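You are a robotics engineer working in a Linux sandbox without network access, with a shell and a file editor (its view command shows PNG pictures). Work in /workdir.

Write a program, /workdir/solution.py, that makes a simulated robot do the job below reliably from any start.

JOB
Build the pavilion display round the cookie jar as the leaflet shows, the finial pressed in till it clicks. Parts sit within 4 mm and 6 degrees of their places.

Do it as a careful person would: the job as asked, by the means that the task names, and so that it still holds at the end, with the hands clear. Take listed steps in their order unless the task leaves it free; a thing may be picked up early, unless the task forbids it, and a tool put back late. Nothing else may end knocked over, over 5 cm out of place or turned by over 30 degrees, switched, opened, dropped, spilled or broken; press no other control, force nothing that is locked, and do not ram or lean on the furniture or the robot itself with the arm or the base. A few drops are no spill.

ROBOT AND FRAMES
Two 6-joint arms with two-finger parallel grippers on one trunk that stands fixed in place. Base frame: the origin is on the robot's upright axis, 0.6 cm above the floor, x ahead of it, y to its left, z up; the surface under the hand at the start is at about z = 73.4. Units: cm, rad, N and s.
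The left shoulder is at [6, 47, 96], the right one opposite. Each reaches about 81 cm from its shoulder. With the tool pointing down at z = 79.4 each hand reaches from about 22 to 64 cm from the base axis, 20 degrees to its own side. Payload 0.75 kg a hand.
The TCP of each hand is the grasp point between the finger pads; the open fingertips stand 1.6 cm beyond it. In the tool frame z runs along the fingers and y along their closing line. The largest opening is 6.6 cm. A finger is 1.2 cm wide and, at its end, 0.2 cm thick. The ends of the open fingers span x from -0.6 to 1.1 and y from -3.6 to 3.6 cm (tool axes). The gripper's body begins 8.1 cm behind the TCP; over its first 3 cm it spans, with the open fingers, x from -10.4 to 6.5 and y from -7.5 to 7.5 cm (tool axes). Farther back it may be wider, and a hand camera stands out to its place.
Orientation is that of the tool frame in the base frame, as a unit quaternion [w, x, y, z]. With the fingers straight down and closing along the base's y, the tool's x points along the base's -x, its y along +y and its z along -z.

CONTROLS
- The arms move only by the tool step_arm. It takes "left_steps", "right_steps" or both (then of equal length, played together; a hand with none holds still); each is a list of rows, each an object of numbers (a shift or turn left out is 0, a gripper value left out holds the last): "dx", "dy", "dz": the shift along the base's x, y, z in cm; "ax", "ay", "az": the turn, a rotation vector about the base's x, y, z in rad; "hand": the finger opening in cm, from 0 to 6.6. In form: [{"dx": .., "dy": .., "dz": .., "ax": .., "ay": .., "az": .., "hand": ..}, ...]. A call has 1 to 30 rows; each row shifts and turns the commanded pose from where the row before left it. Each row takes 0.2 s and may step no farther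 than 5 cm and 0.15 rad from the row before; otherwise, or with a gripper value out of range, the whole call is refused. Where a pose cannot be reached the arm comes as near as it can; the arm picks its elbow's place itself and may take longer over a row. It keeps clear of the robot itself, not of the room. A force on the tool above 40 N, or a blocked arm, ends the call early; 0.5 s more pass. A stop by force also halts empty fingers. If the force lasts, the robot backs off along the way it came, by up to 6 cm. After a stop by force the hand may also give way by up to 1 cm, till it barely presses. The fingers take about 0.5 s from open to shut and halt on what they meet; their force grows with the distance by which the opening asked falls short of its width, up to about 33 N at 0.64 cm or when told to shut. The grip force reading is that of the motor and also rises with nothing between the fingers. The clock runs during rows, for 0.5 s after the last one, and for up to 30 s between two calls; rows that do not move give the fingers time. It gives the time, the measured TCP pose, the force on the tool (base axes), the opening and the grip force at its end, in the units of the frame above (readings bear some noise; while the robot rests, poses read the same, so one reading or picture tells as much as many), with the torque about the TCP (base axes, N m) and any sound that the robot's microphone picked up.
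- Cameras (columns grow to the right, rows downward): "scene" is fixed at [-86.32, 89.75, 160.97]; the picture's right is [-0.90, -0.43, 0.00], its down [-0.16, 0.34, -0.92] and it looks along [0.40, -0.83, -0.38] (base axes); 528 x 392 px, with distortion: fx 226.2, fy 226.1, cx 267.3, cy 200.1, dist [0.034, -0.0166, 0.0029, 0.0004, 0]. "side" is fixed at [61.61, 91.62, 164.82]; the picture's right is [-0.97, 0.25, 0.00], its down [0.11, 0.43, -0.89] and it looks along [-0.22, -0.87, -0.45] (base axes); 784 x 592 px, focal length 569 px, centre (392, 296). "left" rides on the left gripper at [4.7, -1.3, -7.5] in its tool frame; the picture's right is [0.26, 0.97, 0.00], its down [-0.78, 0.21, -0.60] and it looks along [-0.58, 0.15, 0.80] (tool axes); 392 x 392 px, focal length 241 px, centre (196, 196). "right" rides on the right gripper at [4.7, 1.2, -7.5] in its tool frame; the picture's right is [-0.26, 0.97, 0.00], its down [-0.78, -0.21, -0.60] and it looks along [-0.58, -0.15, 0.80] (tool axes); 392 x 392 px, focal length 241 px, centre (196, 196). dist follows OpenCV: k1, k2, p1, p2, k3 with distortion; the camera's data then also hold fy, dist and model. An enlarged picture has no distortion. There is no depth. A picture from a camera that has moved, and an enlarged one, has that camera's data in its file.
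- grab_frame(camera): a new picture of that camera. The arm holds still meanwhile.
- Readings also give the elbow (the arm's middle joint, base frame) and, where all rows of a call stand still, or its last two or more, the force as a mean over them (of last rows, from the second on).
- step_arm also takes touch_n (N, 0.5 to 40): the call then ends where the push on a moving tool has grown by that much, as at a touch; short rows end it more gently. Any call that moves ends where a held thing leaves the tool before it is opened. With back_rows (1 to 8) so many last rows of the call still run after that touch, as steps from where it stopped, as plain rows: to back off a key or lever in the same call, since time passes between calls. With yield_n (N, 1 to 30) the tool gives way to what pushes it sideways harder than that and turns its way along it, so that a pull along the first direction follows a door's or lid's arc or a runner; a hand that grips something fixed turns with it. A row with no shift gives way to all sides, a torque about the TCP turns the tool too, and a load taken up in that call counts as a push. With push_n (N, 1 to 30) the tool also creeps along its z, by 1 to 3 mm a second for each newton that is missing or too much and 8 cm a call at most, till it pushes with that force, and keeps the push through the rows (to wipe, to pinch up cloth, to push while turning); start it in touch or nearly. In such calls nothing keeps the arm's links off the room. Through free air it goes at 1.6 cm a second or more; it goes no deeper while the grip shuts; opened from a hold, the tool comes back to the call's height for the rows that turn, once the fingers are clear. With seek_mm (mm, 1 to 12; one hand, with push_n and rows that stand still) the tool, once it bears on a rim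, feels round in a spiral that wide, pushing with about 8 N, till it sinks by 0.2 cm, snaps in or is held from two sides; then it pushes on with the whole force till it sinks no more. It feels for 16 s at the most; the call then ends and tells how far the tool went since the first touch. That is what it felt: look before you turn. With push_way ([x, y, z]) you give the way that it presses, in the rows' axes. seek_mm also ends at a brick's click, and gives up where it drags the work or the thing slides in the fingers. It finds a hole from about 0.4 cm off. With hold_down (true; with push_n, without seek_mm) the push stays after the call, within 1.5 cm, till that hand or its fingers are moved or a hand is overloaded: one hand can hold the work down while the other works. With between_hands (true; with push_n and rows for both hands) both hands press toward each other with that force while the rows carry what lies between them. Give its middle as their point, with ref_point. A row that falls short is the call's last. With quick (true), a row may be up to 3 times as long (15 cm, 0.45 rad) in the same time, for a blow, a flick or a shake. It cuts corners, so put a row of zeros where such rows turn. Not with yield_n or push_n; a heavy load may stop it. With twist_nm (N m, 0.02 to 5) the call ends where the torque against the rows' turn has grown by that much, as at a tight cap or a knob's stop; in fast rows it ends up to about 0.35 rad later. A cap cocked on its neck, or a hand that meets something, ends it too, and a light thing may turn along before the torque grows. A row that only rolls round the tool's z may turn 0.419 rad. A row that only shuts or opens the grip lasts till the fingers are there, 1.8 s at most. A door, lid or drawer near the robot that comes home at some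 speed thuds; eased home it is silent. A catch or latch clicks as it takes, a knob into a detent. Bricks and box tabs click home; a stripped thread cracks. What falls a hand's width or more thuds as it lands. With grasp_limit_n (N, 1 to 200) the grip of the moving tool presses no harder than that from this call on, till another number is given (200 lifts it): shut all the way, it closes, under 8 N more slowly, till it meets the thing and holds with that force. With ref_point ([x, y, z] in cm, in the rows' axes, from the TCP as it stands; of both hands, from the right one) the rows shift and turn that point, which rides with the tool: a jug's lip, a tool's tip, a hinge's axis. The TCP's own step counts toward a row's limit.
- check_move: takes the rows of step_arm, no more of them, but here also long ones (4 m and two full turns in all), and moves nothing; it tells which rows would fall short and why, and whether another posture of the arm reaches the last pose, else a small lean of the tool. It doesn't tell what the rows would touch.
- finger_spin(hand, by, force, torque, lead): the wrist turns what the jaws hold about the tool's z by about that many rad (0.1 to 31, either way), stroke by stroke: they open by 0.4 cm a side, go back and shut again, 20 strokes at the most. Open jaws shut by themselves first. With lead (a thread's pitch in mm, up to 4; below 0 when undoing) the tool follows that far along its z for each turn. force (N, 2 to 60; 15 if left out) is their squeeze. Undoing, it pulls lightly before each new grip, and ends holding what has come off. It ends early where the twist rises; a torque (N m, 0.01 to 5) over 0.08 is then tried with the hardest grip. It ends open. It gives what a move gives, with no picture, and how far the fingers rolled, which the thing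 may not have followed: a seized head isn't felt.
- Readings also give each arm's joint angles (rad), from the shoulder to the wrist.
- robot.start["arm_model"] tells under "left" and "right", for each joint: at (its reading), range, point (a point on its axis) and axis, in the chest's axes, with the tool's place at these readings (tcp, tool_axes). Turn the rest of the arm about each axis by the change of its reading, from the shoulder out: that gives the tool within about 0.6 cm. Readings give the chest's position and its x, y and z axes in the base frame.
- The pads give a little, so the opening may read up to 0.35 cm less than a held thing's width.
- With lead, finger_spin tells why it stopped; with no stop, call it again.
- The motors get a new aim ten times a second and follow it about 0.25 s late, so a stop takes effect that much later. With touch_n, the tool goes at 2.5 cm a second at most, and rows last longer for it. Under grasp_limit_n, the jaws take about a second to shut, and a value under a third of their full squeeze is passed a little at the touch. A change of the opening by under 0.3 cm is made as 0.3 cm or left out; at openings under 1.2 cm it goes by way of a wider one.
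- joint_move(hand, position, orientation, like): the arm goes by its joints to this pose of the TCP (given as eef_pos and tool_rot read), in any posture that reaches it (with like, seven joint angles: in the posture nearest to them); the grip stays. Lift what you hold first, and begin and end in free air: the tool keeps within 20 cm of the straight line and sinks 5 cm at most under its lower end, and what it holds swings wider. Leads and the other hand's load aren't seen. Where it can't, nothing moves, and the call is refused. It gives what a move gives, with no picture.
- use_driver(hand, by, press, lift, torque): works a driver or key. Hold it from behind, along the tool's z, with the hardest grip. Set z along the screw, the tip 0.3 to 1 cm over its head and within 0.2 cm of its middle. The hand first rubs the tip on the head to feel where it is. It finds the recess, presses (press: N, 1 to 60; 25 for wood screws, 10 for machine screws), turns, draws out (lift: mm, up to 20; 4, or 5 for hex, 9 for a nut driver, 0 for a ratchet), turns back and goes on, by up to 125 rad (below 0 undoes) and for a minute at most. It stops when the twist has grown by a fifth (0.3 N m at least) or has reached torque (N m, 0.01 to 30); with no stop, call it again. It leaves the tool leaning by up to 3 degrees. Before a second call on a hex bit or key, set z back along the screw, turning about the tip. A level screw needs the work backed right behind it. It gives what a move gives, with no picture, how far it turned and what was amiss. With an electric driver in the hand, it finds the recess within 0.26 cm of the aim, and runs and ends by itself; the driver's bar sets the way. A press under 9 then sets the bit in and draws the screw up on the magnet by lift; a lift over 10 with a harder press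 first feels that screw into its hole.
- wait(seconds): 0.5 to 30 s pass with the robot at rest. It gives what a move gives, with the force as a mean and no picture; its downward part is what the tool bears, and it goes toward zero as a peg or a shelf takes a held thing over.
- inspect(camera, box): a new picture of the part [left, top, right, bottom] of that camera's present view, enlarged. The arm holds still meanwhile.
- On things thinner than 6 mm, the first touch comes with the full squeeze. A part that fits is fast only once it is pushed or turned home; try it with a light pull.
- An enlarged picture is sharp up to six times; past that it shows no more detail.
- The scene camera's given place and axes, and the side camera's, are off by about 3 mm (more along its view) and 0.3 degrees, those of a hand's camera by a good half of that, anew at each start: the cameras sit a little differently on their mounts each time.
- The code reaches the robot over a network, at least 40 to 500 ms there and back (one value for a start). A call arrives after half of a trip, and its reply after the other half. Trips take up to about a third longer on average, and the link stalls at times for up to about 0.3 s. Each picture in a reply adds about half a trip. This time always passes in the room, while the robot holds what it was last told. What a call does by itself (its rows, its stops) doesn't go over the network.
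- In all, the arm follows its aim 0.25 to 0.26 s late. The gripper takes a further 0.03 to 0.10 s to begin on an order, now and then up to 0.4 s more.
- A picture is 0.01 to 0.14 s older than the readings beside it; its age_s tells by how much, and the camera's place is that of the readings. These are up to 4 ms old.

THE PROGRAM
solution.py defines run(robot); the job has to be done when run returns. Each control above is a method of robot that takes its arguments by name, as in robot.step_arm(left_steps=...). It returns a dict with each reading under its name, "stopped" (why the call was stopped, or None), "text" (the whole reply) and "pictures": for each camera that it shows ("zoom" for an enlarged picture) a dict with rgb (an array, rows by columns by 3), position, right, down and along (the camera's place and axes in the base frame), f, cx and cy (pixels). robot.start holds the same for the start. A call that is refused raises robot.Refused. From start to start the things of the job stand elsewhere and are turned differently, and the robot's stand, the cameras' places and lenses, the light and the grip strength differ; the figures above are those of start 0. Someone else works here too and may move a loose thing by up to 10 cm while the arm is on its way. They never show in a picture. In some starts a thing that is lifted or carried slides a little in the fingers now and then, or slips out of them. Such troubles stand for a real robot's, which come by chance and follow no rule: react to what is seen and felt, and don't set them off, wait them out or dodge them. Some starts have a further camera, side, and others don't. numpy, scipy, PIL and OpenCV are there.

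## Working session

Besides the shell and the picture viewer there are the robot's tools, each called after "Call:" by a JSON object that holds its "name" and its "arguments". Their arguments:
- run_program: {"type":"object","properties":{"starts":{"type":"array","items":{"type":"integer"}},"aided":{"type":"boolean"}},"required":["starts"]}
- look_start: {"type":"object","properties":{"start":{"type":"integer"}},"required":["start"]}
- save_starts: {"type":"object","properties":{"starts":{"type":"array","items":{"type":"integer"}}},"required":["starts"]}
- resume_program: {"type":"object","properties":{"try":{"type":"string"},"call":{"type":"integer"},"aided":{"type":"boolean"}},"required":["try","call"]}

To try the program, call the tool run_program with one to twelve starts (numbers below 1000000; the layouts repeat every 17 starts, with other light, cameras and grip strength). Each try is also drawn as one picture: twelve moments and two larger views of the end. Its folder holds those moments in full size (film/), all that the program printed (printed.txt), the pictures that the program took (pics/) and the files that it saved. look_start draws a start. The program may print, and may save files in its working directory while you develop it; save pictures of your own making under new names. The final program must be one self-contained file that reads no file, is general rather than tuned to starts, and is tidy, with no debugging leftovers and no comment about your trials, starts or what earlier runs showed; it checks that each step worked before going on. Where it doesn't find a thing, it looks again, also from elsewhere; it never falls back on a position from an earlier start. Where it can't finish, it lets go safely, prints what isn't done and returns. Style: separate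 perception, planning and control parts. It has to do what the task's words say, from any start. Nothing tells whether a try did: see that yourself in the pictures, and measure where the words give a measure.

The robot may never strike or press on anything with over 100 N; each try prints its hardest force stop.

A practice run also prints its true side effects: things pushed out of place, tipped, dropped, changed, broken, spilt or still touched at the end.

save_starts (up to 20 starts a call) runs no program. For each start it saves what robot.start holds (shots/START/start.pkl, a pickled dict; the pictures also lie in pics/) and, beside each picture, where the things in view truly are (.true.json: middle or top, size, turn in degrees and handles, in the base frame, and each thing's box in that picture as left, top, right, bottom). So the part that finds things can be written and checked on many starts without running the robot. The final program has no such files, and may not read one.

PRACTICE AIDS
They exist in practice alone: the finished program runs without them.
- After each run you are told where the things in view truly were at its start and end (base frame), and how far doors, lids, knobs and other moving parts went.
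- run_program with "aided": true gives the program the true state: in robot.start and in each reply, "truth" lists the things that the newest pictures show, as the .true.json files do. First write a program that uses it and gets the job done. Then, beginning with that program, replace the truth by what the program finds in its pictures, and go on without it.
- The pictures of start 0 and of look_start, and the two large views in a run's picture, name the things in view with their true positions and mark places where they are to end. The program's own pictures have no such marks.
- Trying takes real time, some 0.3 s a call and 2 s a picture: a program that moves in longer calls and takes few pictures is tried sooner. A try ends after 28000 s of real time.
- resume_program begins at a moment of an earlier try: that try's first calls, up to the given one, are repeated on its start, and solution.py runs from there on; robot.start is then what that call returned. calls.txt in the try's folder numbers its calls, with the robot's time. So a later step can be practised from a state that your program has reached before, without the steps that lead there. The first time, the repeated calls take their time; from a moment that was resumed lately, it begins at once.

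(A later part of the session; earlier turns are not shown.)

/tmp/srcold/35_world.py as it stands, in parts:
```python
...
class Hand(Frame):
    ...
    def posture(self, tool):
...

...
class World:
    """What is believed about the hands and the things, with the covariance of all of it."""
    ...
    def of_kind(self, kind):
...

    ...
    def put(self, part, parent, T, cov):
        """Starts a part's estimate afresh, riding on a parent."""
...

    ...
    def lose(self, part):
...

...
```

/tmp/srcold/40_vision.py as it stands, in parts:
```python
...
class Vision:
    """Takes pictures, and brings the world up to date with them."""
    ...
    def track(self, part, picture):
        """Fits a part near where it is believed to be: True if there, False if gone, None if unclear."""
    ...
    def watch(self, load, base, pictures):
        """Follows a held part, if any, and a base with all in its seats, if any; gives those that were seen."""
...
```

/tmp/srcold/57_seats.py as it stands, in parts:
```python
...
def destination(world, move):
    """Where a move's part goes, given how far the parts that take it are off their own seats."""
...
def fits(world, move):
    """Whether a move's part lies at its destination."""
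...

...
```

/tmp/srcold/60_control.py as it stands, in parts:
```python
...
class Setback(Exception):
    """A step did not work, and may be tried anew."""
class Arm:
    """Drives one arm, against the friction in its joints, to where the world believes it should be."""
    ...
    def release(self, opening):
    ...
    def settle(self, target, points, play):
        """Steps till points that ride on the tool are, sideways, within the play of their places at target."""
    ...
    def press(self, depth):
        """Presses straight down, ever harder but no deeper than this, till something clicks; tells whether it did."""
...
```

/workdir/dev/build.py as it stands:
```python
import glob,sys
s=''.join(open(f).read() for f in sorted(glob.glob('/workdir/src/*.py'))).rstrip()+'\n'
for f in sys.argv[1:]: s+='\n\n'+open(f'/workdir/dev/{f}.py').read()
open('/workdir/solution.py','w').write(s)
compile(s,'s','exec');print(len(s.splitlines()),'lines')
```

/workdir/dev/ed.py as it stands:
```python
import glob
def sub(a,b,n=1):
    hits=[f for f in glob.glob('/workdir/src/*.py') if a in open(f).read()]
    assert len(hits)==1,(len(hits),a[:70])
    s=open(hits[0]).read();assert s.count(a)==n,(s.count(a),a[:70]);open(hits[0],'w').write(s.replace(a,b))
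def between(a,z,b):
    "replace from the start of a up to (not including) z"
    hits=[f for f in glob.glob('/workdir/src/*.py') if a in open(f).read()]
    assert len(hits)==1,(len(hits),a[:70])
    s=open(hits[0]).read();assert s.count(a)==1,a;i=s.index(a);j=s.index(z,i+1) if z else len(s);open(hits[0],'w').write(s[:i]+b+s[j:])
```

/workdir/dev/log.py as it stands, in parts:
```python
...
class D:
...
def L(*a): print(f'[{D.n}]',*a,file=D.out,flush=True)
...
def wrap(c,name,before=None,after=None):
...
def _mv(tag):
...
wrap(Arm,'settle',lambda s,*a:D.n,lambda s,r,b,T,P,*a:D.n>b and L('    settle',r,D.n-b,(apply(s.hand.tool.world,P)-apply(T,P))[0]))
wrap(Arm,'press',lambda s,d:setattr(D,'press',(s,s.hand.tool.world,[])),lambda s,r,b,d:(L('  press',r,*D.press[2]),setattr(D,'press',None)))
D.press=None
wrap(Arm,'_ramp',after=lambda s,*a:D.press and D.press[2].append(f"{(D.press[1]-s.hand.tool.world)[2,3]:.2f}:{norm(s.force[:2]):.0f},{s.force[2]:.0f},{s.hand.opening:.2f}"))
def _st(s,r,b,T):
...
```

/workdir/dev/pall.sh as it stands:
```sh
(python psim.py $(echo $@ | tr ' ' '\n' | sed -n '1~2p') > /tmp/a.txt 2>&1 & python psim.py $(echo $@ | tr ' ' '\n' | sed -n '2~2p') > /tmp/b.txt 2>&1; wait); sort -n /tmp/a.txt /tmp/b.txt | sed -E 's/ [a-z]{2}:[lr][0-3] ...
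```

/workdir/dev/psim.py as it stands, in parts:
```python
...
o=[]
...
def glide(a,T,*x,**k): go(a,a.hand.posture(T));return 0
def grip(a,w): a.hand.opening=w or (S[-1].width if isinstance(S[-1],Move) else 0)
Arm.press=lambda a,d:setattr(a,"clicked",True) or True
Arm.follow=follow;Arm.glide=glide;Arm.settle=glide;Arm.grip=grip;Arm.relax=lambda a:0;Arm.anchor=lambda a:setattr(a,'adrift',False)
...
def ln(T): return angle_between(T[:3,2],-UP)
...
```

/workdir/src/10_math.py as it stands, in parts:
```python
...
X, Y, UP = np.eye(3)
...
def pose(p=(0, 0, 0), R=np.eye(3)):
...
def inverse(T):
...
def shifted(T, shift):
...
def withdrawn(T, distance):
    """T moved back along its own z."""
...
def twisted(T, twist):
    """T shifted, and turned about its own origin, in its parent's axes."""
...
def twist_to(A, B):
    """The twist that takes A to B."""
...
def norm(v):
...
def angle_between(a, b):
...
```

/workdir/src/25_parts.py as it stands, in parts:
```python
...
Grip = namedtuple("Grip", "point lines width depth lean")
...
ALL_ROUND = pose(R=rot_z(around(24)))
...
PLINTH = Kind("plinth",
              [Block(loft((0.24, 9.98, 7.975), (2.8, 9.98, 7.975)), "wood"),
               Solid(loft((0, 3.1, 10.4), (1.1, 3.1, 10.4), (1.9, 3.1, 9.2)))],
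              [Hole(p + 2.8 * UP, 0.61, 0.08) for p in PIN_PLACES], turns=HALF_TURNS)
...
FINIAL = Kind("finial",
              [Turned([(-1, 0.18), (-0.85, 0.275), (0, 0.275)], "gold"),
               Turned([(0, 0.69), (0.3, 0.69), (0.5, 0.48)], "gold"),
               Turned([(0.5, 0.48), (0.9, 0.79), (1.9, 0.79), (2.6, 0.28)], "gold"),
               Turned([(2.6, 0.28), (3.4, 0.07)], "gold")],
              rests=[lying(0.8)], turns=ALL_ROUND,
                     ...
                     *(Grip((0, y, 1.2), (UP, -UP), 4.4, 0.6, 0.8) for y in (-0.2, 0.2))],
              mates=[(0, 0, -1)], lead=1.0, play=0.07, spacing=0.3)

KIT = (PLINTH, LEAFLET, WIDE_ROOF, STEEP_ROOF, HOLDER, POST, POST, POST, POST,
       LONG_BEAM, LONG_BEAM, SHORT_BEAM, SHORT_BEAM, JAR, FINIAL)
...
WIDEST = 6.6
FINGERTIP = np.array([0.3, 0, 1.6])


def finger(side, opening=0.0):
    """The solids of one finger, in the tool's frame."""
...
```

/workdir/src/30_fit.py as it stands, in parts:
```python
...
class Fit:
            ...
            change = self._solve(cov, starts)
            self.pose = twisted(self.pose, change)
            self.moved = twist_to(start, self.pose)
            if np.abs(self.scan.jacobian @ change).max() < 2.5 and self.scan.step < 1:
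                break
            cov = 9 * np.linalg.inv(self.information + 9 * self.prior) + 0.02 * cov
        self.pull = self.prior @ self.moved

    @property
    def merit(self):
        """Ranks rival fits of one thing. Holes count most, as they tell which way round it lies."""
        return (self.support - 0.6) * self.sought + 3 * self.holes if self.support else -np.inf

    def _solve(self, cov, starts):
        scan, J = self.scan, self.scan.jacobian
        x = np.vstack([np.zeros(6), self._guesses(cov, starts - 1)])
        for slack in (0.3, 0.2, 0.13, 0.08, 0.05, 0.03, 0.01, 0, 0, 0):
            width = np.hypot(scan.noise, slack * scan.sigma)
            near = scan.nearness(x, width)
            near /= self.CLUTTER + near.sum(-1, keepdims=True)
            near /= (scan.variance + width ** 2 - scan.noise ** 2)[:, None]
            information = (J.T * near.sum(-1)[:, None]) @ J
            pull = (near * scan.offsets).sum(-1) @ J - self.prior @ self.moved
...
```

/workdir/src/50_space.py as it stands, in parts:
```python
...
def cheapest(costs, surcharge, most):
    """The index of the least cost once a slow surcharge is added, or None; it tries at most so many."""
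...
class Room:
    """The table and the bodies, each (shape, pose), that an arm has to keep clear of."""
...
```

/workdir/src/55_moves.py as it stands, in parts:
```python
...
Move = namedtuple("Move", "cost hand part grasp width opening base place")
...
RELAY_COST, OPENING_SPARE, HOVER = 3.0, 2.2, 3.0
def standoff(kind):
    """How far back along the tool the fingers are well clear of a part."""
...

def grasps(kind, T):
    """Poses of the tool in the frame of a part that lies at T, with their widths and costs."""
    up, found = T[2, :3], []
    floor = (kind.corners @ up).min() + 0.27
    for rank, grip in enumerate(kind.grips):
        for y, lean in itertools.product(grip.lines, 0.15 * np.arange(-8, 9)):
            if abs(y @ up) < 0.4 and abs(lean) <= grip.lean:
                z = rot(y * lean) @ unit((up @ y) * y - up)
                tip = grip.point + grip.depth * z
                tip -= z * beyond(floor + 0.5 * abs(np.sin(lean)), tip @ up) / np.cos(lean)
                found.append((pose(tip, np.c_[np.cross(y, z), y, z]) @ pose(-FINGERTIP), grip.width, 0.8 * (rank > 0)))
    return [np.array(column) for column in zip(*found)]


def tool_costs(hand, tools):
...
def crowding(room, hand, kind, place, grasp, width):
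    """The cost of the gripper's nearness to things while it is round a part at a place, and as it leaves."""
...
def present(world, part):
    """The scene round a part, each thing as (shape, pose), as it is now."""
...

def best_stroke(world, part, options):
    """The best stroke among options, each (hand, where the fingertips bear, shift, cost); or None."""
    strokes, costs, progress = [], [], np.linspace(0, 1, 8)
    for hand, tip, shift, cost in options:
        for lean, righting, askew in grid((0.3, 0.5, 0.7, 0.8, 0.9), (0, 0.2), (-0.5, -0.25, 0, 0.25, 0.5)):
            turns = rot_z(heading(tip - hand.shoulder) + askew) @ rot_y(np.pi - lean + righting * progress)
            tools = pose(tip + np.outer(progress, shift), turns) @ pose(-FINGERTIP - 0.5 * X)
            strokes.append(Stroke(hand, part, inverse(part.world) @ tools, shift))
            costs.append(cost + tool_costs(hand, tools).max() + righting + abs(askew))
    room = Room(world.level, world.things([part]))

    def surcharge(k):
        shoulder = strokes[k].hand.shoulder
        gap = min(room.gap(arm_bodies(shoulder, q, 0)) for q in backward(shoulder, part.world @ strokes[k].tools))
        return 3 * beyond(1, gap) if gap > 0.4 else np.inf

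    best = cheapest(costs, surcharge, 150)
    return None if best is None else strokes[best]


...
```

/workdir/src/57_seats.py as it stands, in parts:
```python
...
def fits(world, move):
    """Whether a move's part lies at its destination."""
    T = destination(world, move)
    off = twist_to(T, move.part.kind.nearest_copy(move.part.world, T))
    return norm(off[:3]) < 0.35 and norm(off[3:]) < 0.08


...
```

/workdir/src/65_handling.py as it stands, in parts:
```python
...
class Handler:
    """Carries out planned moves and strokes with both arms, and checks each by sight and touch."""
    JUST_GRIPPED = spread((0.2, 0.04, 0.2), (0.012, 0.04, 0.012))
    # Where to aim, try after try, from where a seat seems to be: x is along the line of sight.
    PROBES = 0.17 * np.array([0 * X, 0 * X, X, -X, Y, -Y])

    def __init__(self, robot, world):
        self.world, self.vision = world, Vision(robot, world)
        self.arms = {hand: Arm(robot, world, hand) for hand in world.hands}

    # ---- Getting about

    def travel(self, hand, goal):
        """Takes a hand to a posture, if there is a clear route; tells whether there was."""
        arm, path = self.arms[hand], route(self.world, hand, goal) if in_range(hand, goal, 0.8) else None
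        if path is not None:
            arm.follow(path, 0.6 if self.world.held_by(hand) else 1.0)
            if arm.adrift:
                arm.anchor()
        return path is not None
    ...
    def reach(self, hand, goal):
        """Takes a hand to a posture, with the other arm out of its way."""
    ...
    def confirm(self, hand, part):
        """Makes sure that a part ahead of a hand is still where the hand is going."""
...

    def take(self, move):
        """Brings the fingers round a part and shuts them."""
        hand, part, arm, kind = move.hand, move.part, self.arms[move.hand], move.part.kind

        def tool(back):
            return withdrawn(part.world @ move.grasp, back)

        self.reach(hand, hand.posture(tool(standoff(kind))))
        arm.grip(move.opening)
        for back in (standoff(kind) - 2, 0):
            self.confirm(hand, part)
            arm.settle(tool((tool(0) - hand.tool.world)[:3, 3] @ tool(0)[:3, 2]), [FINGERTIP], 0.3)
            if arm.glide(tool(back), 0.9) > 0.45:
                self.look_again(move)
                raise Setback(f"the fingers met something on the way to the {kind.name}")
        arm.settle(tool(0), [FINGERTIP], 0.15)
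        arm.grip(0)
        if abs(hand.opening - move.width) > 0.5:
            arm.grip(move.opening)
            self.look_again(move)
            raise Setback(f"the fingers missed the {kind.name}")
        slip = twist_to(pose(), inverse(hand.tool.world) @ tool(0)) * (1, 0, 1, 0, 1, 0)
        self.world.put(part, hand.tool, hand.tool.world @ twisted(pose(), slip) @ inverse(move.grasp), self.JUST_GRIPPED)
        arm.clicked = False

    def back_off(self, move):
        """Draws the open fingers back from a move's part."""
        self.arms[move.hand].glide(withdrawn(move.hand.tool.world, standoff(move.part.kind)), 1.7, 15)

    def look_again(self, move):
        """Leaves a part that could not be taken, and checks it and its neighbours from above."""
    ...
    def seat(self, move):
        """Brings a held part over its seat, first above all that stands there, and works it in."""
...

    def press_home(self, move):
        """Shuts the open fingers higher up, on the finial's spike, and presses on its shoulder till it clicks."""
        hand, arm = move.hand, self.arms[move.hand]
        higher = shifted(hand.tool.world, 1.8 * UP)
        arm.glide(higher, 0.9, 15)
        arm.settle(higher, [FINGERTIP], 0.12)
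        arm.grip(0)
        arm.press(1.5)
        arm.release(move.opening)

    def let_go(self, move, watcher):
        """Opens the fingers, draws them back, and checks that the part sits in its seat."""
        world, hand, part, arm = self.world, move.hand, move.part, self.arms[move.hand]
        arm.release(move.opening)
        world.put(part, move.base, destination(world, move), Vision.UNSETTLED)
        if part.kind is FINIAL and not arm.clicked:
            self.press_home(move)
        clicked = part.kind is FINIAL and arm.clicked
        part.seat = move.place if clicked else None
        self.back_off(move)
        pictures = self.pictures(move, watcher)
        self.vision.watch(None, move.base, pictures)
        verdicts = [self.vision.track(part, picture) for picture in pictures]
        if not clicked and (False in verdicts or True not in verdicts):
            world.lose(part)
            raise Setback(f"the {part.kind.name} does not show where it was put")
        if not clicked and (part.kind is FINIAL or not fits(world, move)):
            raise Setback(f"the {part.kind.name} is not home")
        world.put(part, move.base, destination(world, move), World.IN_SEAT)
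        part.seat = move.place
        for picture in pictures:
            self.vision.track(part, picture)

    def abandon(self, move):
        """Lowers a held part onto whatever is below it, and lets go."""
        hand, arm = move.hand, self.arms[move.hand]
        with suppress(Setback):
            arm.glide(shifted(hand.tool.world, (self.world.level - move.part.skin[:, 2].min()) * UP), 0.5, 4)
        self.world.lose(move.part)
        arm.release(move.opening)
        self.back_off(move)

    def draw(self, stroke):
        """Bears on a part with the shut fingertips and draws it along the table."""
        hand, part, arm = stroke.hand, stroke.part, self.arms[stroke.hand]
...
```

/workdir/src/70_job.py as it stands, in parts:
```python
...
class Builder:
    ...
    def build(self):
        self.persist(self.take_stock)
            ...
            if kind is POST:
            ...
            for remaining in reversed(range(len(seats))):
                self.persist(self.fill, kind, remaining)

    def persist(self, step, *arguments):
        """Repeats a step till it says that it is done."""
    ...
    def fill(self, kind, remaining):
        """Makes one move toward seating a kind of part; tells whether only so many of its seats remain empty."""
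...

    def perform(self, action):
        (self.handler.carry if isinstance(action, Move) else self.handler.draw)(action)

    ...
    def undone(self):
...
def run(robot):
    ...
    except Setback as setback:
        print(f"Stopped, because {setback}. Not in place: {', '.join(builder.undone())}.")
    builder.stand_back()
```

View /tmp/m.png

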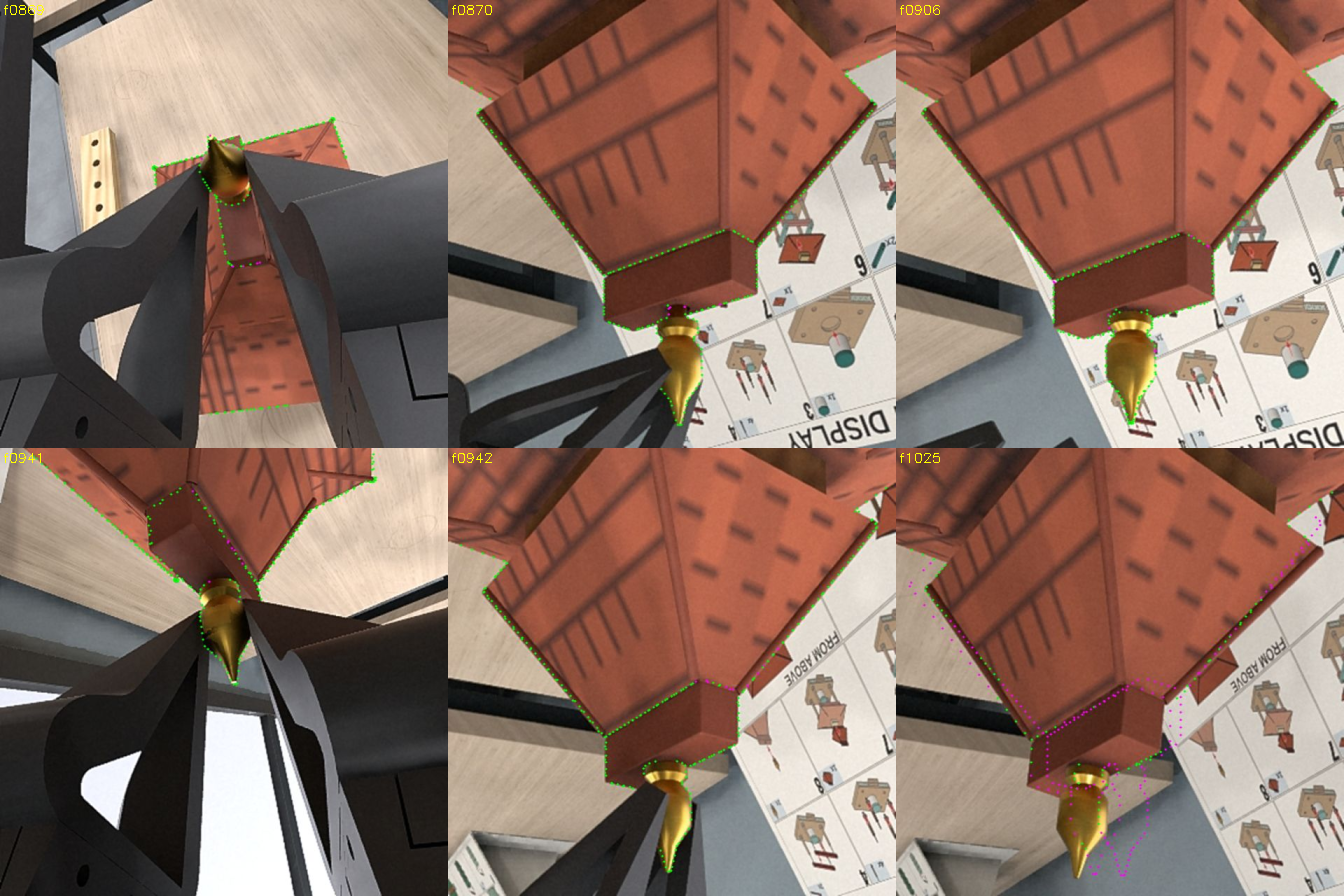

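```bash
cd /workdir/dev; cat > /tmp/e.py <<'EOF'
from ed import *
sub('''KIT = (PLINTH,''','''# Fingers that straddle the finial's spike, a little above its shoulder.
STRADDLE = Grip((0, 0, 3.7), (Y, -Y), 0.8, 1.1, 1.5)

KIT = (PLINTH,''')
sub('''play=0.07, spacing=0.3)

# Fingers that''','''play=0.07, spacing=0.3)
# Fingers that''')
sub('''FINGERTIP = np.array([0.3, 0, 1.6])
''','''FINGERTIP = np.array([0.3, 0, 1.6])
# The outward normals of a finger's end and of its two narrow sides.
FINGER_EDGES = np.array([(0, 0, 1), (-5.2, 0, 1.8), (5.2, 0, 1.1)])
''')
sub("def grasps(kind, T):","def grasps(kind, T, grips=None):")
sub("enumerate(kind.grips):","enumerate(grips or kind.grips):")
sub("0.15 * np.arange(-8, 9)","0.15 * np.arange(-9, 10)")
sub('''def best_stroke(''','''def pressing_move(world, part, whim):
    """A move that brings the fingers astride the seated finial, with a level edge to bear on it; or None."""
    held = (ALL_ROUND[:, None] @ grasps(part.kind, part.world, [STRADDLE])[0]).reshape(-1, 4, 4)
    tools, room = part.world @ held, Room(world.level, present(world, part))
    slope = angle_between(-tools[:, None, 2, :3], FINGER_EDGES).min(1)
    extra = np.where(slope < 0.25, 10 * slope ** 2, np.inf) + min(whim, 3) * np.random.default_rng(whim).random(len(held))
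    moves = [Move(cost, hand, part, grasp, STRADDLE.width, STRADDLE.width + OPENING_SPARE, part.parent, part.seat)
             for hand in world.hands for cost, grasp in zip(tool_costs(hand, tools) + extra, held)]
    best = cheapest([move.cost for move in moves],
                    lambda k: crowding(room, moves[k].hand, part.kind, part.world, moves[k].grasp, STRADDLE.width), 100)
    return None if best is None else moves[best]


def best_stroke(''')
between('''    def take(self, move):''','''    def back_off''','''    def approach(self, move):
        """Brings the open fingers round a part."""
        hand, part, arm, kind = move.hand, move.part, self.arms[move.hand], move.part.kind

        def tool(back):
            return withdrawn(part.world @ move.grasp, back)

        self.reach(hand, hand.posture(tool(standoff(kind))))
        arm.grip(move.opening)
        for back in (standoff(kind) - 2, 0):
            self.confirm(hand, part)
            arm.settle(tool((tool(0) - hand.tool.world)[:3, 3] @ tool(0)[:3, 2]), [FINGERTIP], 0.3)
            if arm.glide(tool(back), 0.9) > 0.45:
                self.look_again(move)
                raise Setback(f"the fingers met something on the way to the {kind.name}")
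        arm.settle(tool(0), [FINGERTIP], 0.15)

    def take(self, move):
        """Shuts the fingers on a part."""
        hand, part, arm = move.hand, move.part, self.arms[move.hand]
        self.approach(move)
        arm.grip(0)
        if abs(hand.opening - move.width) > 0.5:
            arm.grip(move.opening)
            self.look_again(move)
            raise Setback(f"the fingers missed the {part.kind.name}")
        slip = twist_to(pose(), inverse(hand.tool.world) @ part.world @ move.grasp) * (1, 0, 1, 0, 1, 0)
        self.world.put(part, hand.tool, hand.tool.world @ twisted(pose(), slip) @ inverse(move.grasp), self.JUST_GRIPPED)
        for each in self.arms.values():
            each.clicked = False

''')
sub('''    # ---- Getting about
''','''    @property
    def clicked(self):
        """Whether a click was heard since the last part was taken up."""
        return any(arm.clicked for arm in self.arms.values())

    # ---- Getting about
''')
between('''    def press_home(self, move):''','''    def abandon''','''    def let_go(self, move, watcher):
        """Opens the fingers, draws them back, and checks that the part sits in its seat."""
        world, part, arm = self.world, move.part, self.arms[move.hand]
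        clicked = part.kind is FINIAL and arm.press(0.3)
        arm.release(move.opening)
        world.put(part, move.base, destination(world, move), Vision.UNSETTLED)
        part.seat = move.place if clicked else None
        self.back_off(move)
        pictures = self.pictures(move, watcher)
        self.vision.watch(None, move.base, pictures)
        verdicts = [self.vision.track(part, picture) for picture in pictures]
        if not clicked and (False in verdicts or True not in verdicts):
            world.lose(part)
            raise Setback(f"the {part.kind.name} does not show where it was put")
        if not clicked and not fits(world, move):
            raise Setback(f"the {part.kind.name} is not home")
        world.put(part, move.base, destination(world, move), World.IN_SEAT)
        part.seat = move.place
        for picture in pictures:
            self.vision.track(part, picture)

    def press_home(self, move):
        """Narrows the fingers round the finial's spike, and presses on its shoulder till it clicks."""
        arm = self.arms[move.hand]
        self.approach(move)
        arm.grip(move.width)
        if arm.glide(shifted(move.part.world @ move.grasp, -1.1 * UP), 0.3, 2) > 0.15:
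            arm.press(0.6)
        arm.release(move.opening)
        self.back_off(move)
        if not self.clicked:
            raise Setback("the finial did not click")

''')
sub('''                self.persist(self.fill, kind, remaining)
''','''                self.persist(self.fill, kind, remaining)
        self.persist(self.click_finial)
''')
sub('''    def perform(self, action):''','''    def click_finial(self):
        """Makes one move toward having the finial pressed home; tells whether it has clicked."""
        if self.undone():
            self.fill(FINIAL, 0)
        elif not self.handler.clicked:
            move = pressing_move(self.world, self.world.of_kind(FINIAL)[0], self.setbacks)
            if move is None:
                raise Setback("no hand can bear on the finial")
            self.handler.press_home(move)
        return self.handler.clicked

    def perform(self, action):''')
sub('''Not in place: {', '.join(builder.undone())}.")''','''Not done: {', '.join([*builder.undone(), 'the click'])}.")''')
sub("norm(off[3:]) < 0.08","norm(off[3:]) < max(0.08, 0.3 / move.part.kind.radius)")
EOF
PYTHONPATH=. python /tmp/e.py
python - <<'EOF'
s=open('log.py').read()
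s=s.replace('''wrap(Arm,'_ramp',after=lambda s,*a:D.press and D.press[2].append(f"{(D.press[1]-s.hand.tool.world)[2,3]:.2f}:{norm(s.force[:2]):.0f},{s.force[2]:.0f},{s.hand.opening:.2f}"))''',
'''def _rp(s,*a):
    if D.press:
        e=(D.press[1]-s.hand.tool.world)[:3,3];D.press[2].append(f"{e[2]:.2f}/{norm(e[:2]):.1f}:{s.force[2]:.0f}");_st(s,0,0,D.press[1])
wrap(Arm,'_ramp',after=_rp);wrap(Handler,'press_home',_mv('PRESS'))''').replace("L('  press',r,","L('  press',r,s.hand.opening,")
open('log.py','w').write(s)
s=open('psim.py').read()
s=s.replace('''Arm.press=lambda a,d:setattr(a,"clicked",True) or True''','''Arm.press=lambda a,d:False
def ph(h,m): h.approach(m);h.back_off(m);h.arms[m.hand].clicked=True;o.append(f"PRESS:{m.hand.name[0]}{m.cost:.0f}({ln(m.part.world@m.grasp):.2f})")
Handler.press_home=ph''')
open('psim.py','w').write(s)
open('s2.py','w').write('''D.maxset=10
_press=Arm.press
Arm.press=lambda s,d:s.clicked if d<.4 else _press(s,d)
''')
EOF
sh pall.sh $(seq 0 16) | sed -E 's/^([0-9]+ [a-zA-Z]+).*(fi:[^ ]* .*)/\1 \2/'
```

```text
0 ok fi:r3(0.8>0.8) PRESS:r0(0.15)
1 ok fi:r2(0.6>1.0) PRESS:r0(0.15)
2 ok fi:r4(0.0>1.6) PRESS:r2(1.05)
3 ok fi:r2(0.6>1.0) PRESS:r2(1.05)
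4 ok fi:r2(0.6>1.0) PRESS:r0(0.00)
5 ok fi:r2(0.6>1.0) PRESS:r0(0.15)
6 ok fi:l2(0.6>1.0) PRESS:r2(1.05)
7 ok fi:l3(0.6>1.0) PRESS:r2(1.05)
8 ok fi:r3(0.3>1.3) PRESS:r2(1.05)
9 ok fi:r2(0.6>1.0) PRESS:r2(1.05)
10 ok fi:r2(0.6>1.0) PRESS:r0(0.00)
11 ok fi:r2(0.6>1.0) PRESS:r0(0.00)
12 ok fi:r2(0.6>1.0) PRESS:r0(0.15)
13 ok fi:r4(0.3>1.3) PRESS:r0(0.00)
14 ok fi:r3(0.6>1.0) PRESS:r2(1.05)
15 ok fi:r4(0.6>1.0) PRESS:r0(0.00)
16 ok fi:l3(0.6>1.0) PRESS:r2(1.05)
```

```bash
cd /workdir/dev; python build.py log s2
```

```text
2471 lines
```

Call:
{"name": "run_program", "arguments": {"starts": [1012,1013,1014,1015,1016,1017,1018,1019,1021,1022,1023,170013], "aided": true}}

```text
start 1012: the program ran to its end; ended at 1296 s after 888 calls; force stops 0; side effects: none; picture: runs/021_start1012/film.png
truly, at the start (base frame, cm): pavilion plinth middle [55.8, -15.6, 74.8], turned 85.0 degrees; post middle [30.6, 16.4, 81.9], turned -90.0 degrees; post middle [30.6, 11.9, 81.9], turned -90.0 degrees; post middle [30.6, 7.4, 81.9], turned -90.0 degrees; post middle [30.6, 2.9, 81.9], turned -90.0 degrees; cookie jar middle [39.2, -40.5, 76.2], turned -137.0 degrees; long beam middle [34.3, 31.0, 74.2], turned -1.0 degrees; long beam middle [52.6, 14.2, 74.2], turned 107.0 degrees; short beam middle [44.5, 4.5, 74.2], turned 72.0 degrees; short beam middle [68.9, 15.9, 74.2], turned -71.0 degrees; wide roof middle [55.1, -45.0, 76.1], turned 95.0 degrees; steep roof middle [39.3, -26.3, 77.9], turned -80.0 degrees; finial middle [39.9, 20.1, 74.2], turned -62.0 degrees; post holder middle [30.6, 7.4, 74.6], turned -90.0 degrees
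truly, at the end (base frame, cm): pavilion plinth middle [55.8, -15.6, 74.8], turned 85.0 degrees; post middle [49.0, -22.0, 82.3], turned 175.0 degrees; post middle [59.0, -22.9, 82.3], turned -156.0 degrees; post middle [60.2, -8.9, 82.3], turned -152.0 degrees; post middle [50.2, -8.1, 82.3], turned -108.0 degrees; cookie jar middle [54.7, -15.4, 78.2], turned 174.0 degrees; long beam middle [49.6, -15.0, 87.0], turned 85.0 degrees; long beam middle [59.6, -15.8, 87.0], turned 85.0 degrees; short beam middle [55.2, -8.4, 88.6], turned -5.0 degrees; short beam middle [54.1, -22.4, 88.6], turned 176.0 degrees; wide roof middle [54.6, -15.5, 92.1], turned 85.0 degrees; steep roof middle [54.5, -15.6, 97.5], turned -95.0 degrees; finial middle [54.5, -15.6, 103.3], turned -94.0 degrees
The pavilion is built, and the finial has clicked in.

start 1013: the program ran to its end; ended at 1348 s after 757 calls; force stops 0; side effects: none; picture: runs/021_start1013/film.png
truly, at the start (base frame, cm): pavilion plinth middle [39.1, -27.3, 75.0], turned -164.0 degrees; post middle [32.2, 13.7, 82.1], turned -80.0 degrees; post middle [32.9, 9.2, 82.1], turned -80.0 degrees; post middle [33.6, 4.8, 82.1], turned -80.0 degrees; post middle [34.4, 0.4, 82.1], turned -80.0 degrees; cookie jar middle [61.5, -29.3, 76.4], turned -35.0 degrees; long beam middle [36.5, -11.5, 74.4], turned -10.0 degrees; long beam middle [51.0, 5.8, 74.4], turned -106.0 degrees; short beam middle [58.5, 3.2, 74.4], turned 93.0 degrees; short beam middle [63.4, -13.2, 74.4], turned 110.0 degrees; wide roof middle [50.0, -56.8, 76.3], turned 71.0 degrees; steep roof middle [30.4, -51.7, 78.1], turned 24.0 degrees; finial middle [43.4, 14.9, 74.4], turned 165.0 degrees; post holder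 middle [33.6, 4.8, 74.8], turned -80.0 degrees
truly, at the end (base frame, cm): pavilion plinth middle [39.1, -27.3, 75.0], turned -164.0 degrees; post middle [34.1, -35.2, 82.5], turned -59.0 degrees; post middle [31.4, -25.5, 82.5], turned -162.0 degrees; post middle [47.6, -31.4, 82.5], turned -135.0 degrees; post middle [44.9, -21.8, 82.5], turned -116.0 degrees; cookie jar middle [39.5, -28.4, 78.4], turned 11.0 degrees; long beam middle [38.1, -23.6, 87.2], turned 16.0 degrees; wide roof middle [39.5, -28.4, 92.3], turned 16.0 degrees; steep roof middle [39.5, -28.4, 97.7], turned 16.0 degrees; finial middle [39.5, -28.4, 103.5], turned 128.0 degrees
The pavilion is built, and the finial has clicked in.

start 1014: the program ran to its end; ended at 635 s after 474 calls; force stops 0; side effects: none; picture: runs/021_start1014/film.png
truly, at the start (base frame, cm): pavilion plinth middle [40.9, -27.7, 74.5], turned 179.0 degrees; post middle [31.7, 5.0, 81.7], turned -92.0 degrees; post middle [31.5, 0.5, 81.7], turned -92.0 degrees; post middle [31.4, -4.0, 81.7], turned -92.0 degrees; post middle [31.2, -8.5, 81.7], turned -92.0 degrees; cookie jar middle [30.2, -43.4, 76.0], turned -53.0 degrees; long beam middle [68.0, -31.4, 73.9], turned 22.0 degrees; long beam middle [45.5, 8.3, 73.9], turned -92.0 degrees; short beam middle [26.9, -25.5, 73.9], turned 83.0 degrees; short beam middle [60.1, -13.2, 73.9], turned 141.0 degrees; wide roof middle [49.1, -64.8, 75.8], turned 96.0 degrees; steep roof middle [26.4, -67.9, 77.7], turned -135.0 degrees; finial middle [54.6, 12.9, 73.9], turned -159.0 degrees; post holder middle [31.4, -4.0, 74.3], turned -92.0 degrees
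truly, at the end (base frame, cm): pavilion plinth middle [40.9, -27.7, 74.5], turned 179.0 degrees; post middle [33.8, -33.8, 82.1], turned -105.0 degrees; post middle [34.0, -23.8, 82.1], turned -104.0 degrees; post middle [48.0, -24.0, 82.1], turned -138.0 degrees; post middle [47.8, -34.1, 82.1], turned -135.0 degrees; cookie jar middle [40.8, -28.9, 78.0], turned -36.0 degrees; long beam middle [41.1, -23.9, 86.7], turned -1.0 degrees; long beam middle [40.9, -33.9, 86.7], turned -1.0 degrees; short beam middle [26.9, -25.5, 73.9], turned 83.0 degrees; short beam middle [47.9, -29.1, 88.3], turned 89.0 degrees; wide roof middle [49.1, -64.8, 75.8], turned 96.0 degrees; steep roof middle [26.4, -67.9, 77.7], turned -135.0 degrees; finial middle [54.6, 12.9, 73.9], turned -159.0 degrees
Stopped, because no short beam can be brought to its seat. Not done: short beam, wide roof, steep roof, finial, the click.

start 1015: the program ran to its end; ended at 1039 s after 802 calls; force stops 0; side effects: none; picture: runs/021_start1015/film.png
truly, at the start (base frame, cm): pavilion plinth middle [39.4, -12.2, 74.4], turned 2.0 degrees; post middle [39.2, 22.6, 81.5], turned -94.0 degrees; post middle [38.9, 18.1, 81.5], turned -94.0 degrees; post middle [38.6, 13.6, 81.5], turned -94.0 degrees; post middle [38.3, 9.1, 81.5], turned -94.0 degrees; cookie jar middle [36.9, -29.3, 75.8], turned -33.0 degrees; long beam middle [55.6, 11.7, 73.8], turned 67.0 degrees; long beam middle [55.1, 27.7, 73.8], turned -159.0 degrees; short beam middle [70.7, 16.4, 73.8], turned 148.0 degrees; short beam middle [58.7, -7.3, 73.8], turned 137.0 degrees; wide roof middle [53.8, -39.0, 75.7], turned 85.0 degrees; steep roof middle [35.9, -49.4, 77.5], turned 18.0 degrees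; finial middle [59.4, -16.8, 73.8], turned 110.0 degrees; post holder middle [38.6, 13.6, 74.2], turned -94.0 degrees
truly, at the end (base frame, cm): pavilion plinth middle [39.3, -12.2, 74.4], turned 2.0 degrees; post middle [46.2, -5.8, 81.9], turned -56.0 degrees; post middle [32.2, -6.2, 81.9], turned -135.0 degrees; post middle [46.4, -15.8, 81.9], turned -147.0 degrees; cookie jar middle [39.3, -11.0, 77.8], turned -16.0 degrees; long beam middle [39.2, -6.0, 86.6], turned -178.0 degrees; long beam middle [39.4, -16.1, 86.6], turned 2.0 degrees; short beam middle [32.3, -11.1, 88.2], turned 91.0 degrees; short beam middle [46.4, -10.8, 88.2], turned 92.0 degrees; wide roof middle [39.3, -11.0, 91.7], turned 2.0 degrees; steep roof middle [39.2, -11.1, 97.1], turned 2.0 degrees; finial middle [39.2, -11.1, 102.9], turned 138.0 degrees
The pavilion is built, and the finial has clicked in.

start 1016: the program ran to its end; ended at 999 s after 733 calls; force stops 0; side effects: none; picture: runs/021_start1016/film.png
truly, at the start (base frame, cm): pavilion plinth middle [35.4, -21.1, 74.8], turned 83.0 degrees; post middle [33.9, 13.9, 82.0], turned -77.0 degrees; post middle [34.9, 9.5, 82.0], turned -77.0 degrees; post middle [36.0, 5.2, 82.0], turned -77.0 degrees; post middle [37.0, 0.8, 82.0], turned -77.0 degrees; cookie jar middle [52.3, -35.4, 76.3], turned -141.0 degrees; long beam middle [49.6, -20.8, 74.2], turned -83.0 degrees; long beam middle [61.2, -3.6, 74.2], turned -103.0 degrees; short beam middle [45.8, 21.8, 74.2], turned -27.0 degrees; short beam middle [51.4, 5.7, 74.2], turned -95.0 degrees; wide roof middle [44.4, -56.3, 76.1], turned -99.0 degrees; steep roof middle [26.5, -59.1, 78.0], turned 162.0 degrees; post holder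 middle [36.0, 5.2, 74.6], turned -77.0 degrees; pavilion leaflet middle [70.5, -49.4, 86.7], turned -91.0 degrees
truly, at the end (base frame, cm): pavilion plinth middle [35.4, -21.1, 74.8], turned 83.0 degrees; post middle [28.4, -27.4, 82.4], turned -152.0 degrees; post middle [38.4, -28.5, 82.4], turned -161.0 degrees; post middle [30.0, -13.5, 82.4], turned -111.0 degrees; post middle [40.0, -14.6, 82.4], turned -110.0 degrees; cookie jar middle [34.2, -21.0, 78.3], turned -116.0 degrees; long beam middle [29.2, -20.4, 87.0], turned 84.0 degrees; wide roof middle [34.1, -21.1, 92.1], turned 83.0 degrees; steep roof middle [34.1, -21.1, 97.5], turned -97.0 degrees; finial middle [34.1, -21.1, 103.3], turned -99.0 degrees
The pavilion is built, and the finial has clicked in.

start 1017: the program ran to its end; ended at 1273 s after 902 calls; force stops 0; side effects: none; picture: runs/021_start1017/film.png
truly, at the start (base frame, cm): pavilion plinth middle [54.1, -0.3, 75.5], turned -102.0 degrees; post middle [28.6, 29.5, 82.7], turned -76.0 degrees; post middle [29.7, 25.1, 82.7], turned -76.0 degrees; post middle [30.8, 20.7, 82.7], turned -76.0 degrees; post middle [31.9, 16.4, 82.7], turned -76.0 degrees; cookie jar middle [55.9, -19.1, 77.0], turned 123.0 degrees; long beam middle [37.0, -0.5, 74.9], turned 103.0 degrees; long beam middle [47.8, 33.4, 74.9], turned 114.0 degrees; short beam middle [46.0, 20.6, 74.9], turned 102.0 degrees; short beam middle [71.3, 21.7, 74.9], turned -120.0 degrees; wide roof middle [67.4, -33.5, 76.8], turned -78.0 degrees; steep roof middle [45.1, -32.4, 78.7], turned -19.0 degrees; finial middle [35.1, -15.9, 74.9], turned -26.0 degrees; post holder middle [30.8, 20.7, 75.3], turned -76.0 degrees
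truly, at the end (base frame, cm): pavilion plinth middle [47.9, -4.0, 75.5], turned -99.0 degrees; post middle [45.3, 3.6, 83.1], turned -40.0 degrees; post middle [43.0, -10.2, 83.1], turned -22.0 degrees; cookie jar middle [49.1, -4.0, 79.0], turned 128.0 degrees; long beam middle [44.1, -3.2, 87.7], turned -99.0 degrees; wide roof middle [49.0, -4.1, 92.8], turned -99.0 degrees; steep roof middle [49.1, -4.2, 98.2], turned -99.0 degrees; finial middle [49.1, -4.2, 104.0], turned -102.0 degrees; post holder middle [30.7, 20.8, 75.3], turned -75.0 degrees
The pavilion is built, and the finial has clicked in.

start 1018: the program ran to its end; ended at 963 s after 757 calls; force stops 0; side effects: none; picture: runs/021_start1018/film.png
truly, at the start (base frame, cm): pavilion plinth middle [41.3, -31.9, 75.4], turned 174.0 degrees; post middle [34.2, 10.9, 82.6], turned -102.0 degrees; post middle [33.2, 6.5, 82.6], turned -102.0 degrees; post middle [32.3, 2.1, 82.6], turned -102.0 degrees; post middle [31.3, -2.3, 82.6], turned -102.0 degrees; cookie jar middle [60.4, -34.9, 76.9], turned -120.0 degrees; long beam middle [50.8, 21.5, 74.8], turned -2.0 degrees; long beam middle [47.3, 8.6, 74.8], turned -38.0 degrees; short beam middle [32.0, 27.2, 74.8], turned -127.0 degrees; short beam middle [69.6, -21.5, 74.8], turned 161.0 degrees; wide roof middle [54.2, -57.8, 76.7], turned -86.0 degrees; steep roof middle [36.8, -50.4, 78.6], turned -169.0 degrees; finial middle [33.3, -12.5, 74.8], turned -178.0 degrees; post holder middle [32.3, 2.1, 75.2], turned -102.0 degrees
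truly, at the end (base frame, cm): pavilion plinth middle [41.3, -31.8, 75.4], turned 174.0 degrees; post middle [33.7, -37.3, 83.0], turned 159.0 degrees; post middle [34.7, -27.4, 83.0], turned -172.0 degrees; post middle [47.6, -38.7, 83.0], turned -158.0 degrees; post middle [48.6, -28.7, 83.0], turned -141.0 degrees; cookie jar middle [41.2, -32.9, 78.9], turned -83.0 degrees; long beam middle [40.7, -38.0, 87.6], turned 174.0 degrees; long beam middle [41.7, -28.0, 87.6], turned 174.0 degrees; short beam middle [48.1, -33.7, 89.2], turned -96.0 degrees; wide roof middle [41.1, -33.0, 92.7], turned -6.0 degrees; steep roof middle [41.1, -33.0, 98.2], turned 174.0 degrees; finial middle [41.1, -33.0, 103.9], turned 177.0 degrees
The pavilion is built, and the finial has clicked in.

start 1019: the program ran to its end; ended at 1095 s after 857 calls; force stops 0; side effects: none; picture: runs/021_start1019/film.png
truly, at the start (base frame, cm): pavilion plinth middle [44.0, -13.3, 76.3], turned 4.0 degrees; post middle [33.2, 25.9, 83.4], turned -82.0 degrees; post middle [33.9, 21.4, 83.4], turned -82.0 degrees; post middle [34.5, 17.0, 83.4], turned -82.0 degrees; post middle [35.2, 12.5, 83.4], turned -82.0 degrees; cookie jar middle [61.6, -14.0, 77.7], turned -99.0 degrees; long beam middle [59.2, 13.1, 75.7], turned 166.0 degrees; long beam middle [44.9, 30.9, 75.7], turned 135.0 degrees; short beam middle [56.2, 29.2, 75.7], turned -57.0 degrees; short beam middle [54.5, 3.9, 75.7], turned 23.0 degrees; wide roof middle [60.1, -40.9, 77.6], turned 108.0 degrees; steep roof middle [40.7, -39.4, 79.4], turned -103.0 degrees; finial middle [38.6, 16.5, 75.7], turned -87.0 degrees; post holder middle [34.5, 17.0, 76.1], turned -82.0 degrees
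truly, at the end (base frame, cm): pavilion plinth middle [44.0, -13.3, 76.3], turned 4.0 degrees; post middle [36.6, -7.6, 83.8], turned -43.0 degrees; post middle [37.2, -17.6, 83.8], turned 4.0 degrees; post middle [51.2, -16.7, 83.8], turned -56.0 degrees; post middle [50.6, -6.7, 83.8], turned -129.0 degrees; cookie jar middle [44.0, -12.0, 79.7], turned -148.0 degrees; long beam middle [44.3, -17.1, 88.5], turned -176.0 degrees; long beam middle [43.6, -7.1, 88.5], turned 4.0 degrees; short beam middle [37.0, -12.6, 90.1], turned -86.0 degrees; short beam middle [50.9, -11.6, 90.1], turned 94.0 degrees; wide roof middle [43.9, -12.2, 93.6], turned -176.0 degrees; steep roof middle [43.9, -12.3, 99.0], turned -176.0 degrees; finial middle [43.9, -12.3, 104.8], turned 145.0 degrees
The pavilion is built, and the finial has clicked in.

start 1021: the program ran to its end; ended at 1164 s after 822 calls; force stops 0; side effects: none; picture: runs/021_start1021/film.png
truly, at the start (base frame, cm): pavilion plinth middle [35.9, -26.2, 75.6], turned -1.0 degrees; post middle [29.7, 7.1, 82.7], turned -91.0 degrees; post middle [29.6, 2.6, 82.7], turned -91.0 degrees; post middle [29.6, -1.9, 82.7], turned -91.0 degrees; post middle [29.5, -6.4, 82.7], turned -91.0 degrees; cookie jar middle [30.0, -47.4, 77.0], turned -59.0 degrees; long beam middle [63.6, -23.4, 75.0], turned -45.0 degrees; long beam middle [66.8, -5.1, 75.0], turned 74.0 degrees; short beam middle [51.2, -9.2, 75.0], turned -138.0 degrees; short beam middle [51.1, 4.2, 75.0], turned 7.0 degrees; wide roof middle [51.8, -57.6, 76.9], turned 54.0 degrees; steep roof middle [29.7, -62.7, 78.7], turned 153.0 degrees; finial middle [52.1, -33.4, 75.0], turned 107.0 degrees; post holder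 middle [29.6, -1.9, 75.4], turned -91.0 degrees
truly, at the end (base frame, cm): pavilion plinth middle [35.9, -26.2, 75.6], turned -1.0 degrees; post middle [28.9, -29.9, 83.1], turned -164.0 degrees; post middle [29.0, -19.9, 83.1], turned -105.0 degrees; post middle [42.9, -30.1, 83.1], turned -119.0 degrees; cookie jar middle [36.0, -24.9, 79.0], turned -31.0 degrees; long beam middle [35.9, -30.0, 87.8], turned 179.0 degrees; long beam middle [36.1, -20.0, 87.8], turned 179.0 degrees; short beam middle [43.0, -25.0, 89.4], turned -91.0 degrees; wide roof middle [35.9, -25.0, 92.9], turned -1.0 degrees; steep roof middle [35.8, -25.0, 98.3], turned 179.0 degrees
Stopped, because no steep roof can be found. Not done: steep roof, finial, the click.

start 1022: the program ran to its end; ended at 1347 s after 869 calls; force stops 0; side effects: none; picture: runs/021_start1022/film.png
truly, at the start (base frame, cm): pavilion plinth middle [60.3, -8.5, 74.6], turned 103.0 degrees; post middle [26.7, 27.6, 81.7], turned -85.0 degrees; post middle [27.1, 23.1, 81.7], turned -85.0 degrees; post middle [27.5, 18.6, 81.7], turned -85.0 degrees; post middle [27.9, 14.1, 81.7], turned -85.0 degrees; cookie jar middle [41.1, -30.5, 76.0], turned -149.0 degrees; long beam middle [44.2, 0.1, 74.0], turned 107.0 degrees; long beam middle [39.9, 21.3, 74.0], turned 141.0 degrees; short beam middle [62.8, 16.6, 74.0], turned -153.0 degrees; short beam middle [29.6, -8.0, 74.0], turned 45.0 degrees; wide roof middle [42.0, -48.5, 75.9], turned -171.0 degrees; steep roof middle [42.3, -15.7, 77.7], turned 82.0 degrees; finial middle [29.4, -23.3, 74.0], turned 166.0 degrees; post holder middle [27.5, 18.6, 74.4], turned -85.0 degrees
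truly, at the end (base frame, cm): pavilion plinth middle [52.2, -14.1, 74.6], turned 94.0 degrees; post middle [45.6, -7.5, 82.1], turned -25.0 degrees; post middle [46.5, -21.5, 82.1], turned 170.0 degrees; post middle [56.5, -20.8, 82.1], turned -177.0 degrees; post middle [55.6, -6.8, 82.1], turned -148.0 degrees; cookie jar middle [51.1, -14.2, 78.0], turned -84.0 degrees; long beam middle [46.1, -14.4, 86.7], turned 94.0 degrees; long beam middle [56.1, -13.8, 86.7], turned 94.0 degrees; short beam middle [51.6, -21.2, 88.3], turned 4.0 degrees; short beam middle [50.6, -7.1, 88.3], turned -176.0 degrees; wide roof middle [51.0, -14.2, 91.8], turned 94.0 degrees; steep roof middle [50.9, -14.2, 97.3], turned -86.0 degrees; finial middle [50.9, -14.2, 103.0], turned -93.0 degrees
The pavilion is built, and the finial has clicked in.

start 1023: the program ran to its end; ended at 1068 s after 808 calls; force stops 0; side effects: none; picture: runs/021_start1023/film.png
truly, at the start (base frame, cm): pavilion plinth middle [50.3, -6.2, 75.1], turned -91.0 degrees; post middle [39.0, 28.4, 82.3], turned -95.0 degrees; post middle [38.7, 24.0, 82.3], turned -95.0 degrees; post middle [38.3, 19.5, 82.3], turned -95.0 degrees; post middle [37.9, 15.0, 82.3], turned -95.0 degrees; cookie jar middle [50.5, -24.2, 76.6], turned 38.0 degrees; long beam middle [36.4, -8.9, 74.5], turned 83.0 degrees; long beam middle [60.3, 11.8, 74.5], turned -29.0 degrees; short beam middle [67.9, -11.4, 74.5], turned -65.0 degrees; short beam middle [59.4, 26.5, 74.5], turned -108.0 degrees; wide roof middle [55.8, -50.2, 76.4], turned -47.0 degrees; steep roof middle [35.0, -39.2, 78.3], turned -115.0 degrees; finial middle [31.4, -11.5, 74.5], turned -71.0 degrees; post holder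 middle [38.3, 19.5, 74.9], turned -95.0 degrees
truly, at the end (base frame, cm): pavilion plinth middle [50.2, -6.2, 75.1], turned -92.0 degrees; post middle [46.2, -13.1, 82.7], turned 133.0 degrees; post middle [56.6, 0.6, 82.7], turned -45.0 degrees; post middle [46.6, 0.9, 82.7], turned -80.0 degrees; post middle [56.2, -13.4, 82.7], turned -167.0 degrees; cookie jar middle [51.5, -6.2, 78.6], turned 84.0 degrees; long beam middle [56.4, -6.3, 87.3], turned 88.0 degrees; long beam middle [46.4, -6.0, 87.3], turned -92.0 degrees; short beam middle [51.2, -13.2, 88.9], turned 178.0 degrees; short beam middle [51.6, 0.8, 88.9], turned -2.0 degrees; wide roof middle [51.5, -6.3, 92.4], turned 88.0 degrees; steep roof middle [51.5, -6.4, 97.8], turned 88.0 degrees; finial middle [51.5, -6.4, 103.6], turned -94.0 degrees
The pavilion is built, and the finial has clicked in.

start 170013: the program ran to its end; ended at 977 s after 712 calls; force stops 0; side effects: none; picture: runs/021_start170013/film.png
truly, at the start (base frame, cm): pavilion plinth middle [35.4, -21.1, 74.9], turned 83.0 degrees; post middle [33.9, 13.9, 82.0], turned -77.0 degrees; post middle [34.9, 9.5, 82.0], turned -77.0 degrees; post middle [36.0, 5.2, 82.0], turned -77.0 degrees; post middle [37.0, 0.8, 82.0], turned -77.0 degrees; cookie jar middle [52.3, -35.4, 76.3], turned -141.0 degrees; long beam middle [49.6, -20.8, 74.3], turned -83.0 degrees; long beam middle [61.2, -3.6, 74.3], turned -103.0 degrees; short beam middle [45.8, 21.8, 74.3], turned -27.0 degrees; short beam middle [51.4, 5.7, 74.3], turned -95.0 degrees; wide roof middle [44.4, -56.3, 76.2], turned -99.0 degrees; steep roof middle [26.5, -59.1, 78.0], turned 162.0 degrees; finial middle [60.3, -21.8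, 74.3], turned -24.0 degrees; post holder middle [36.0, 5.2, 74.7], turned -77.0 degrees
truly, at the end (base frame, cm): pavilion plinth middle [35.4, -21.1, 74.9], turned 83.0 degrees; post middle [28.4, -27.4, 82.4], turned -156.0 degrees; post middle [38.4, -28.5, 82.4], turned -159.0 degrees; post middle [30.0, -13.5, 82.4], turned -111.0 degrees; post middle [40.0, -14.6, 82.4], turned -109.0 degrees; cookie jar middle [34.3, -20.9, 78.3], turned -120.0 degrees; long beam middle [39.2, -21.5, 87.1], turned -97.0 degrees; long beam middle [29.2, -20.4, 87.1], turned 84.0 degrees; short beam middle [35.1, -14.1, 88.7], turned 174.0 degrees; short beam middle [33.4, -28.0, 88.7], turned -7.0 degrees; wide roof middle [34.1, -21.0, 92.2], turned 83.0 degrees; steep roof middle [34.1, -21.1, 97.6], turned -97.0 degrees; finial middle [34.1, -21.1, 103.4], turned -97.0 degrees
The pavilion is built, and the finial has clicked in.
```

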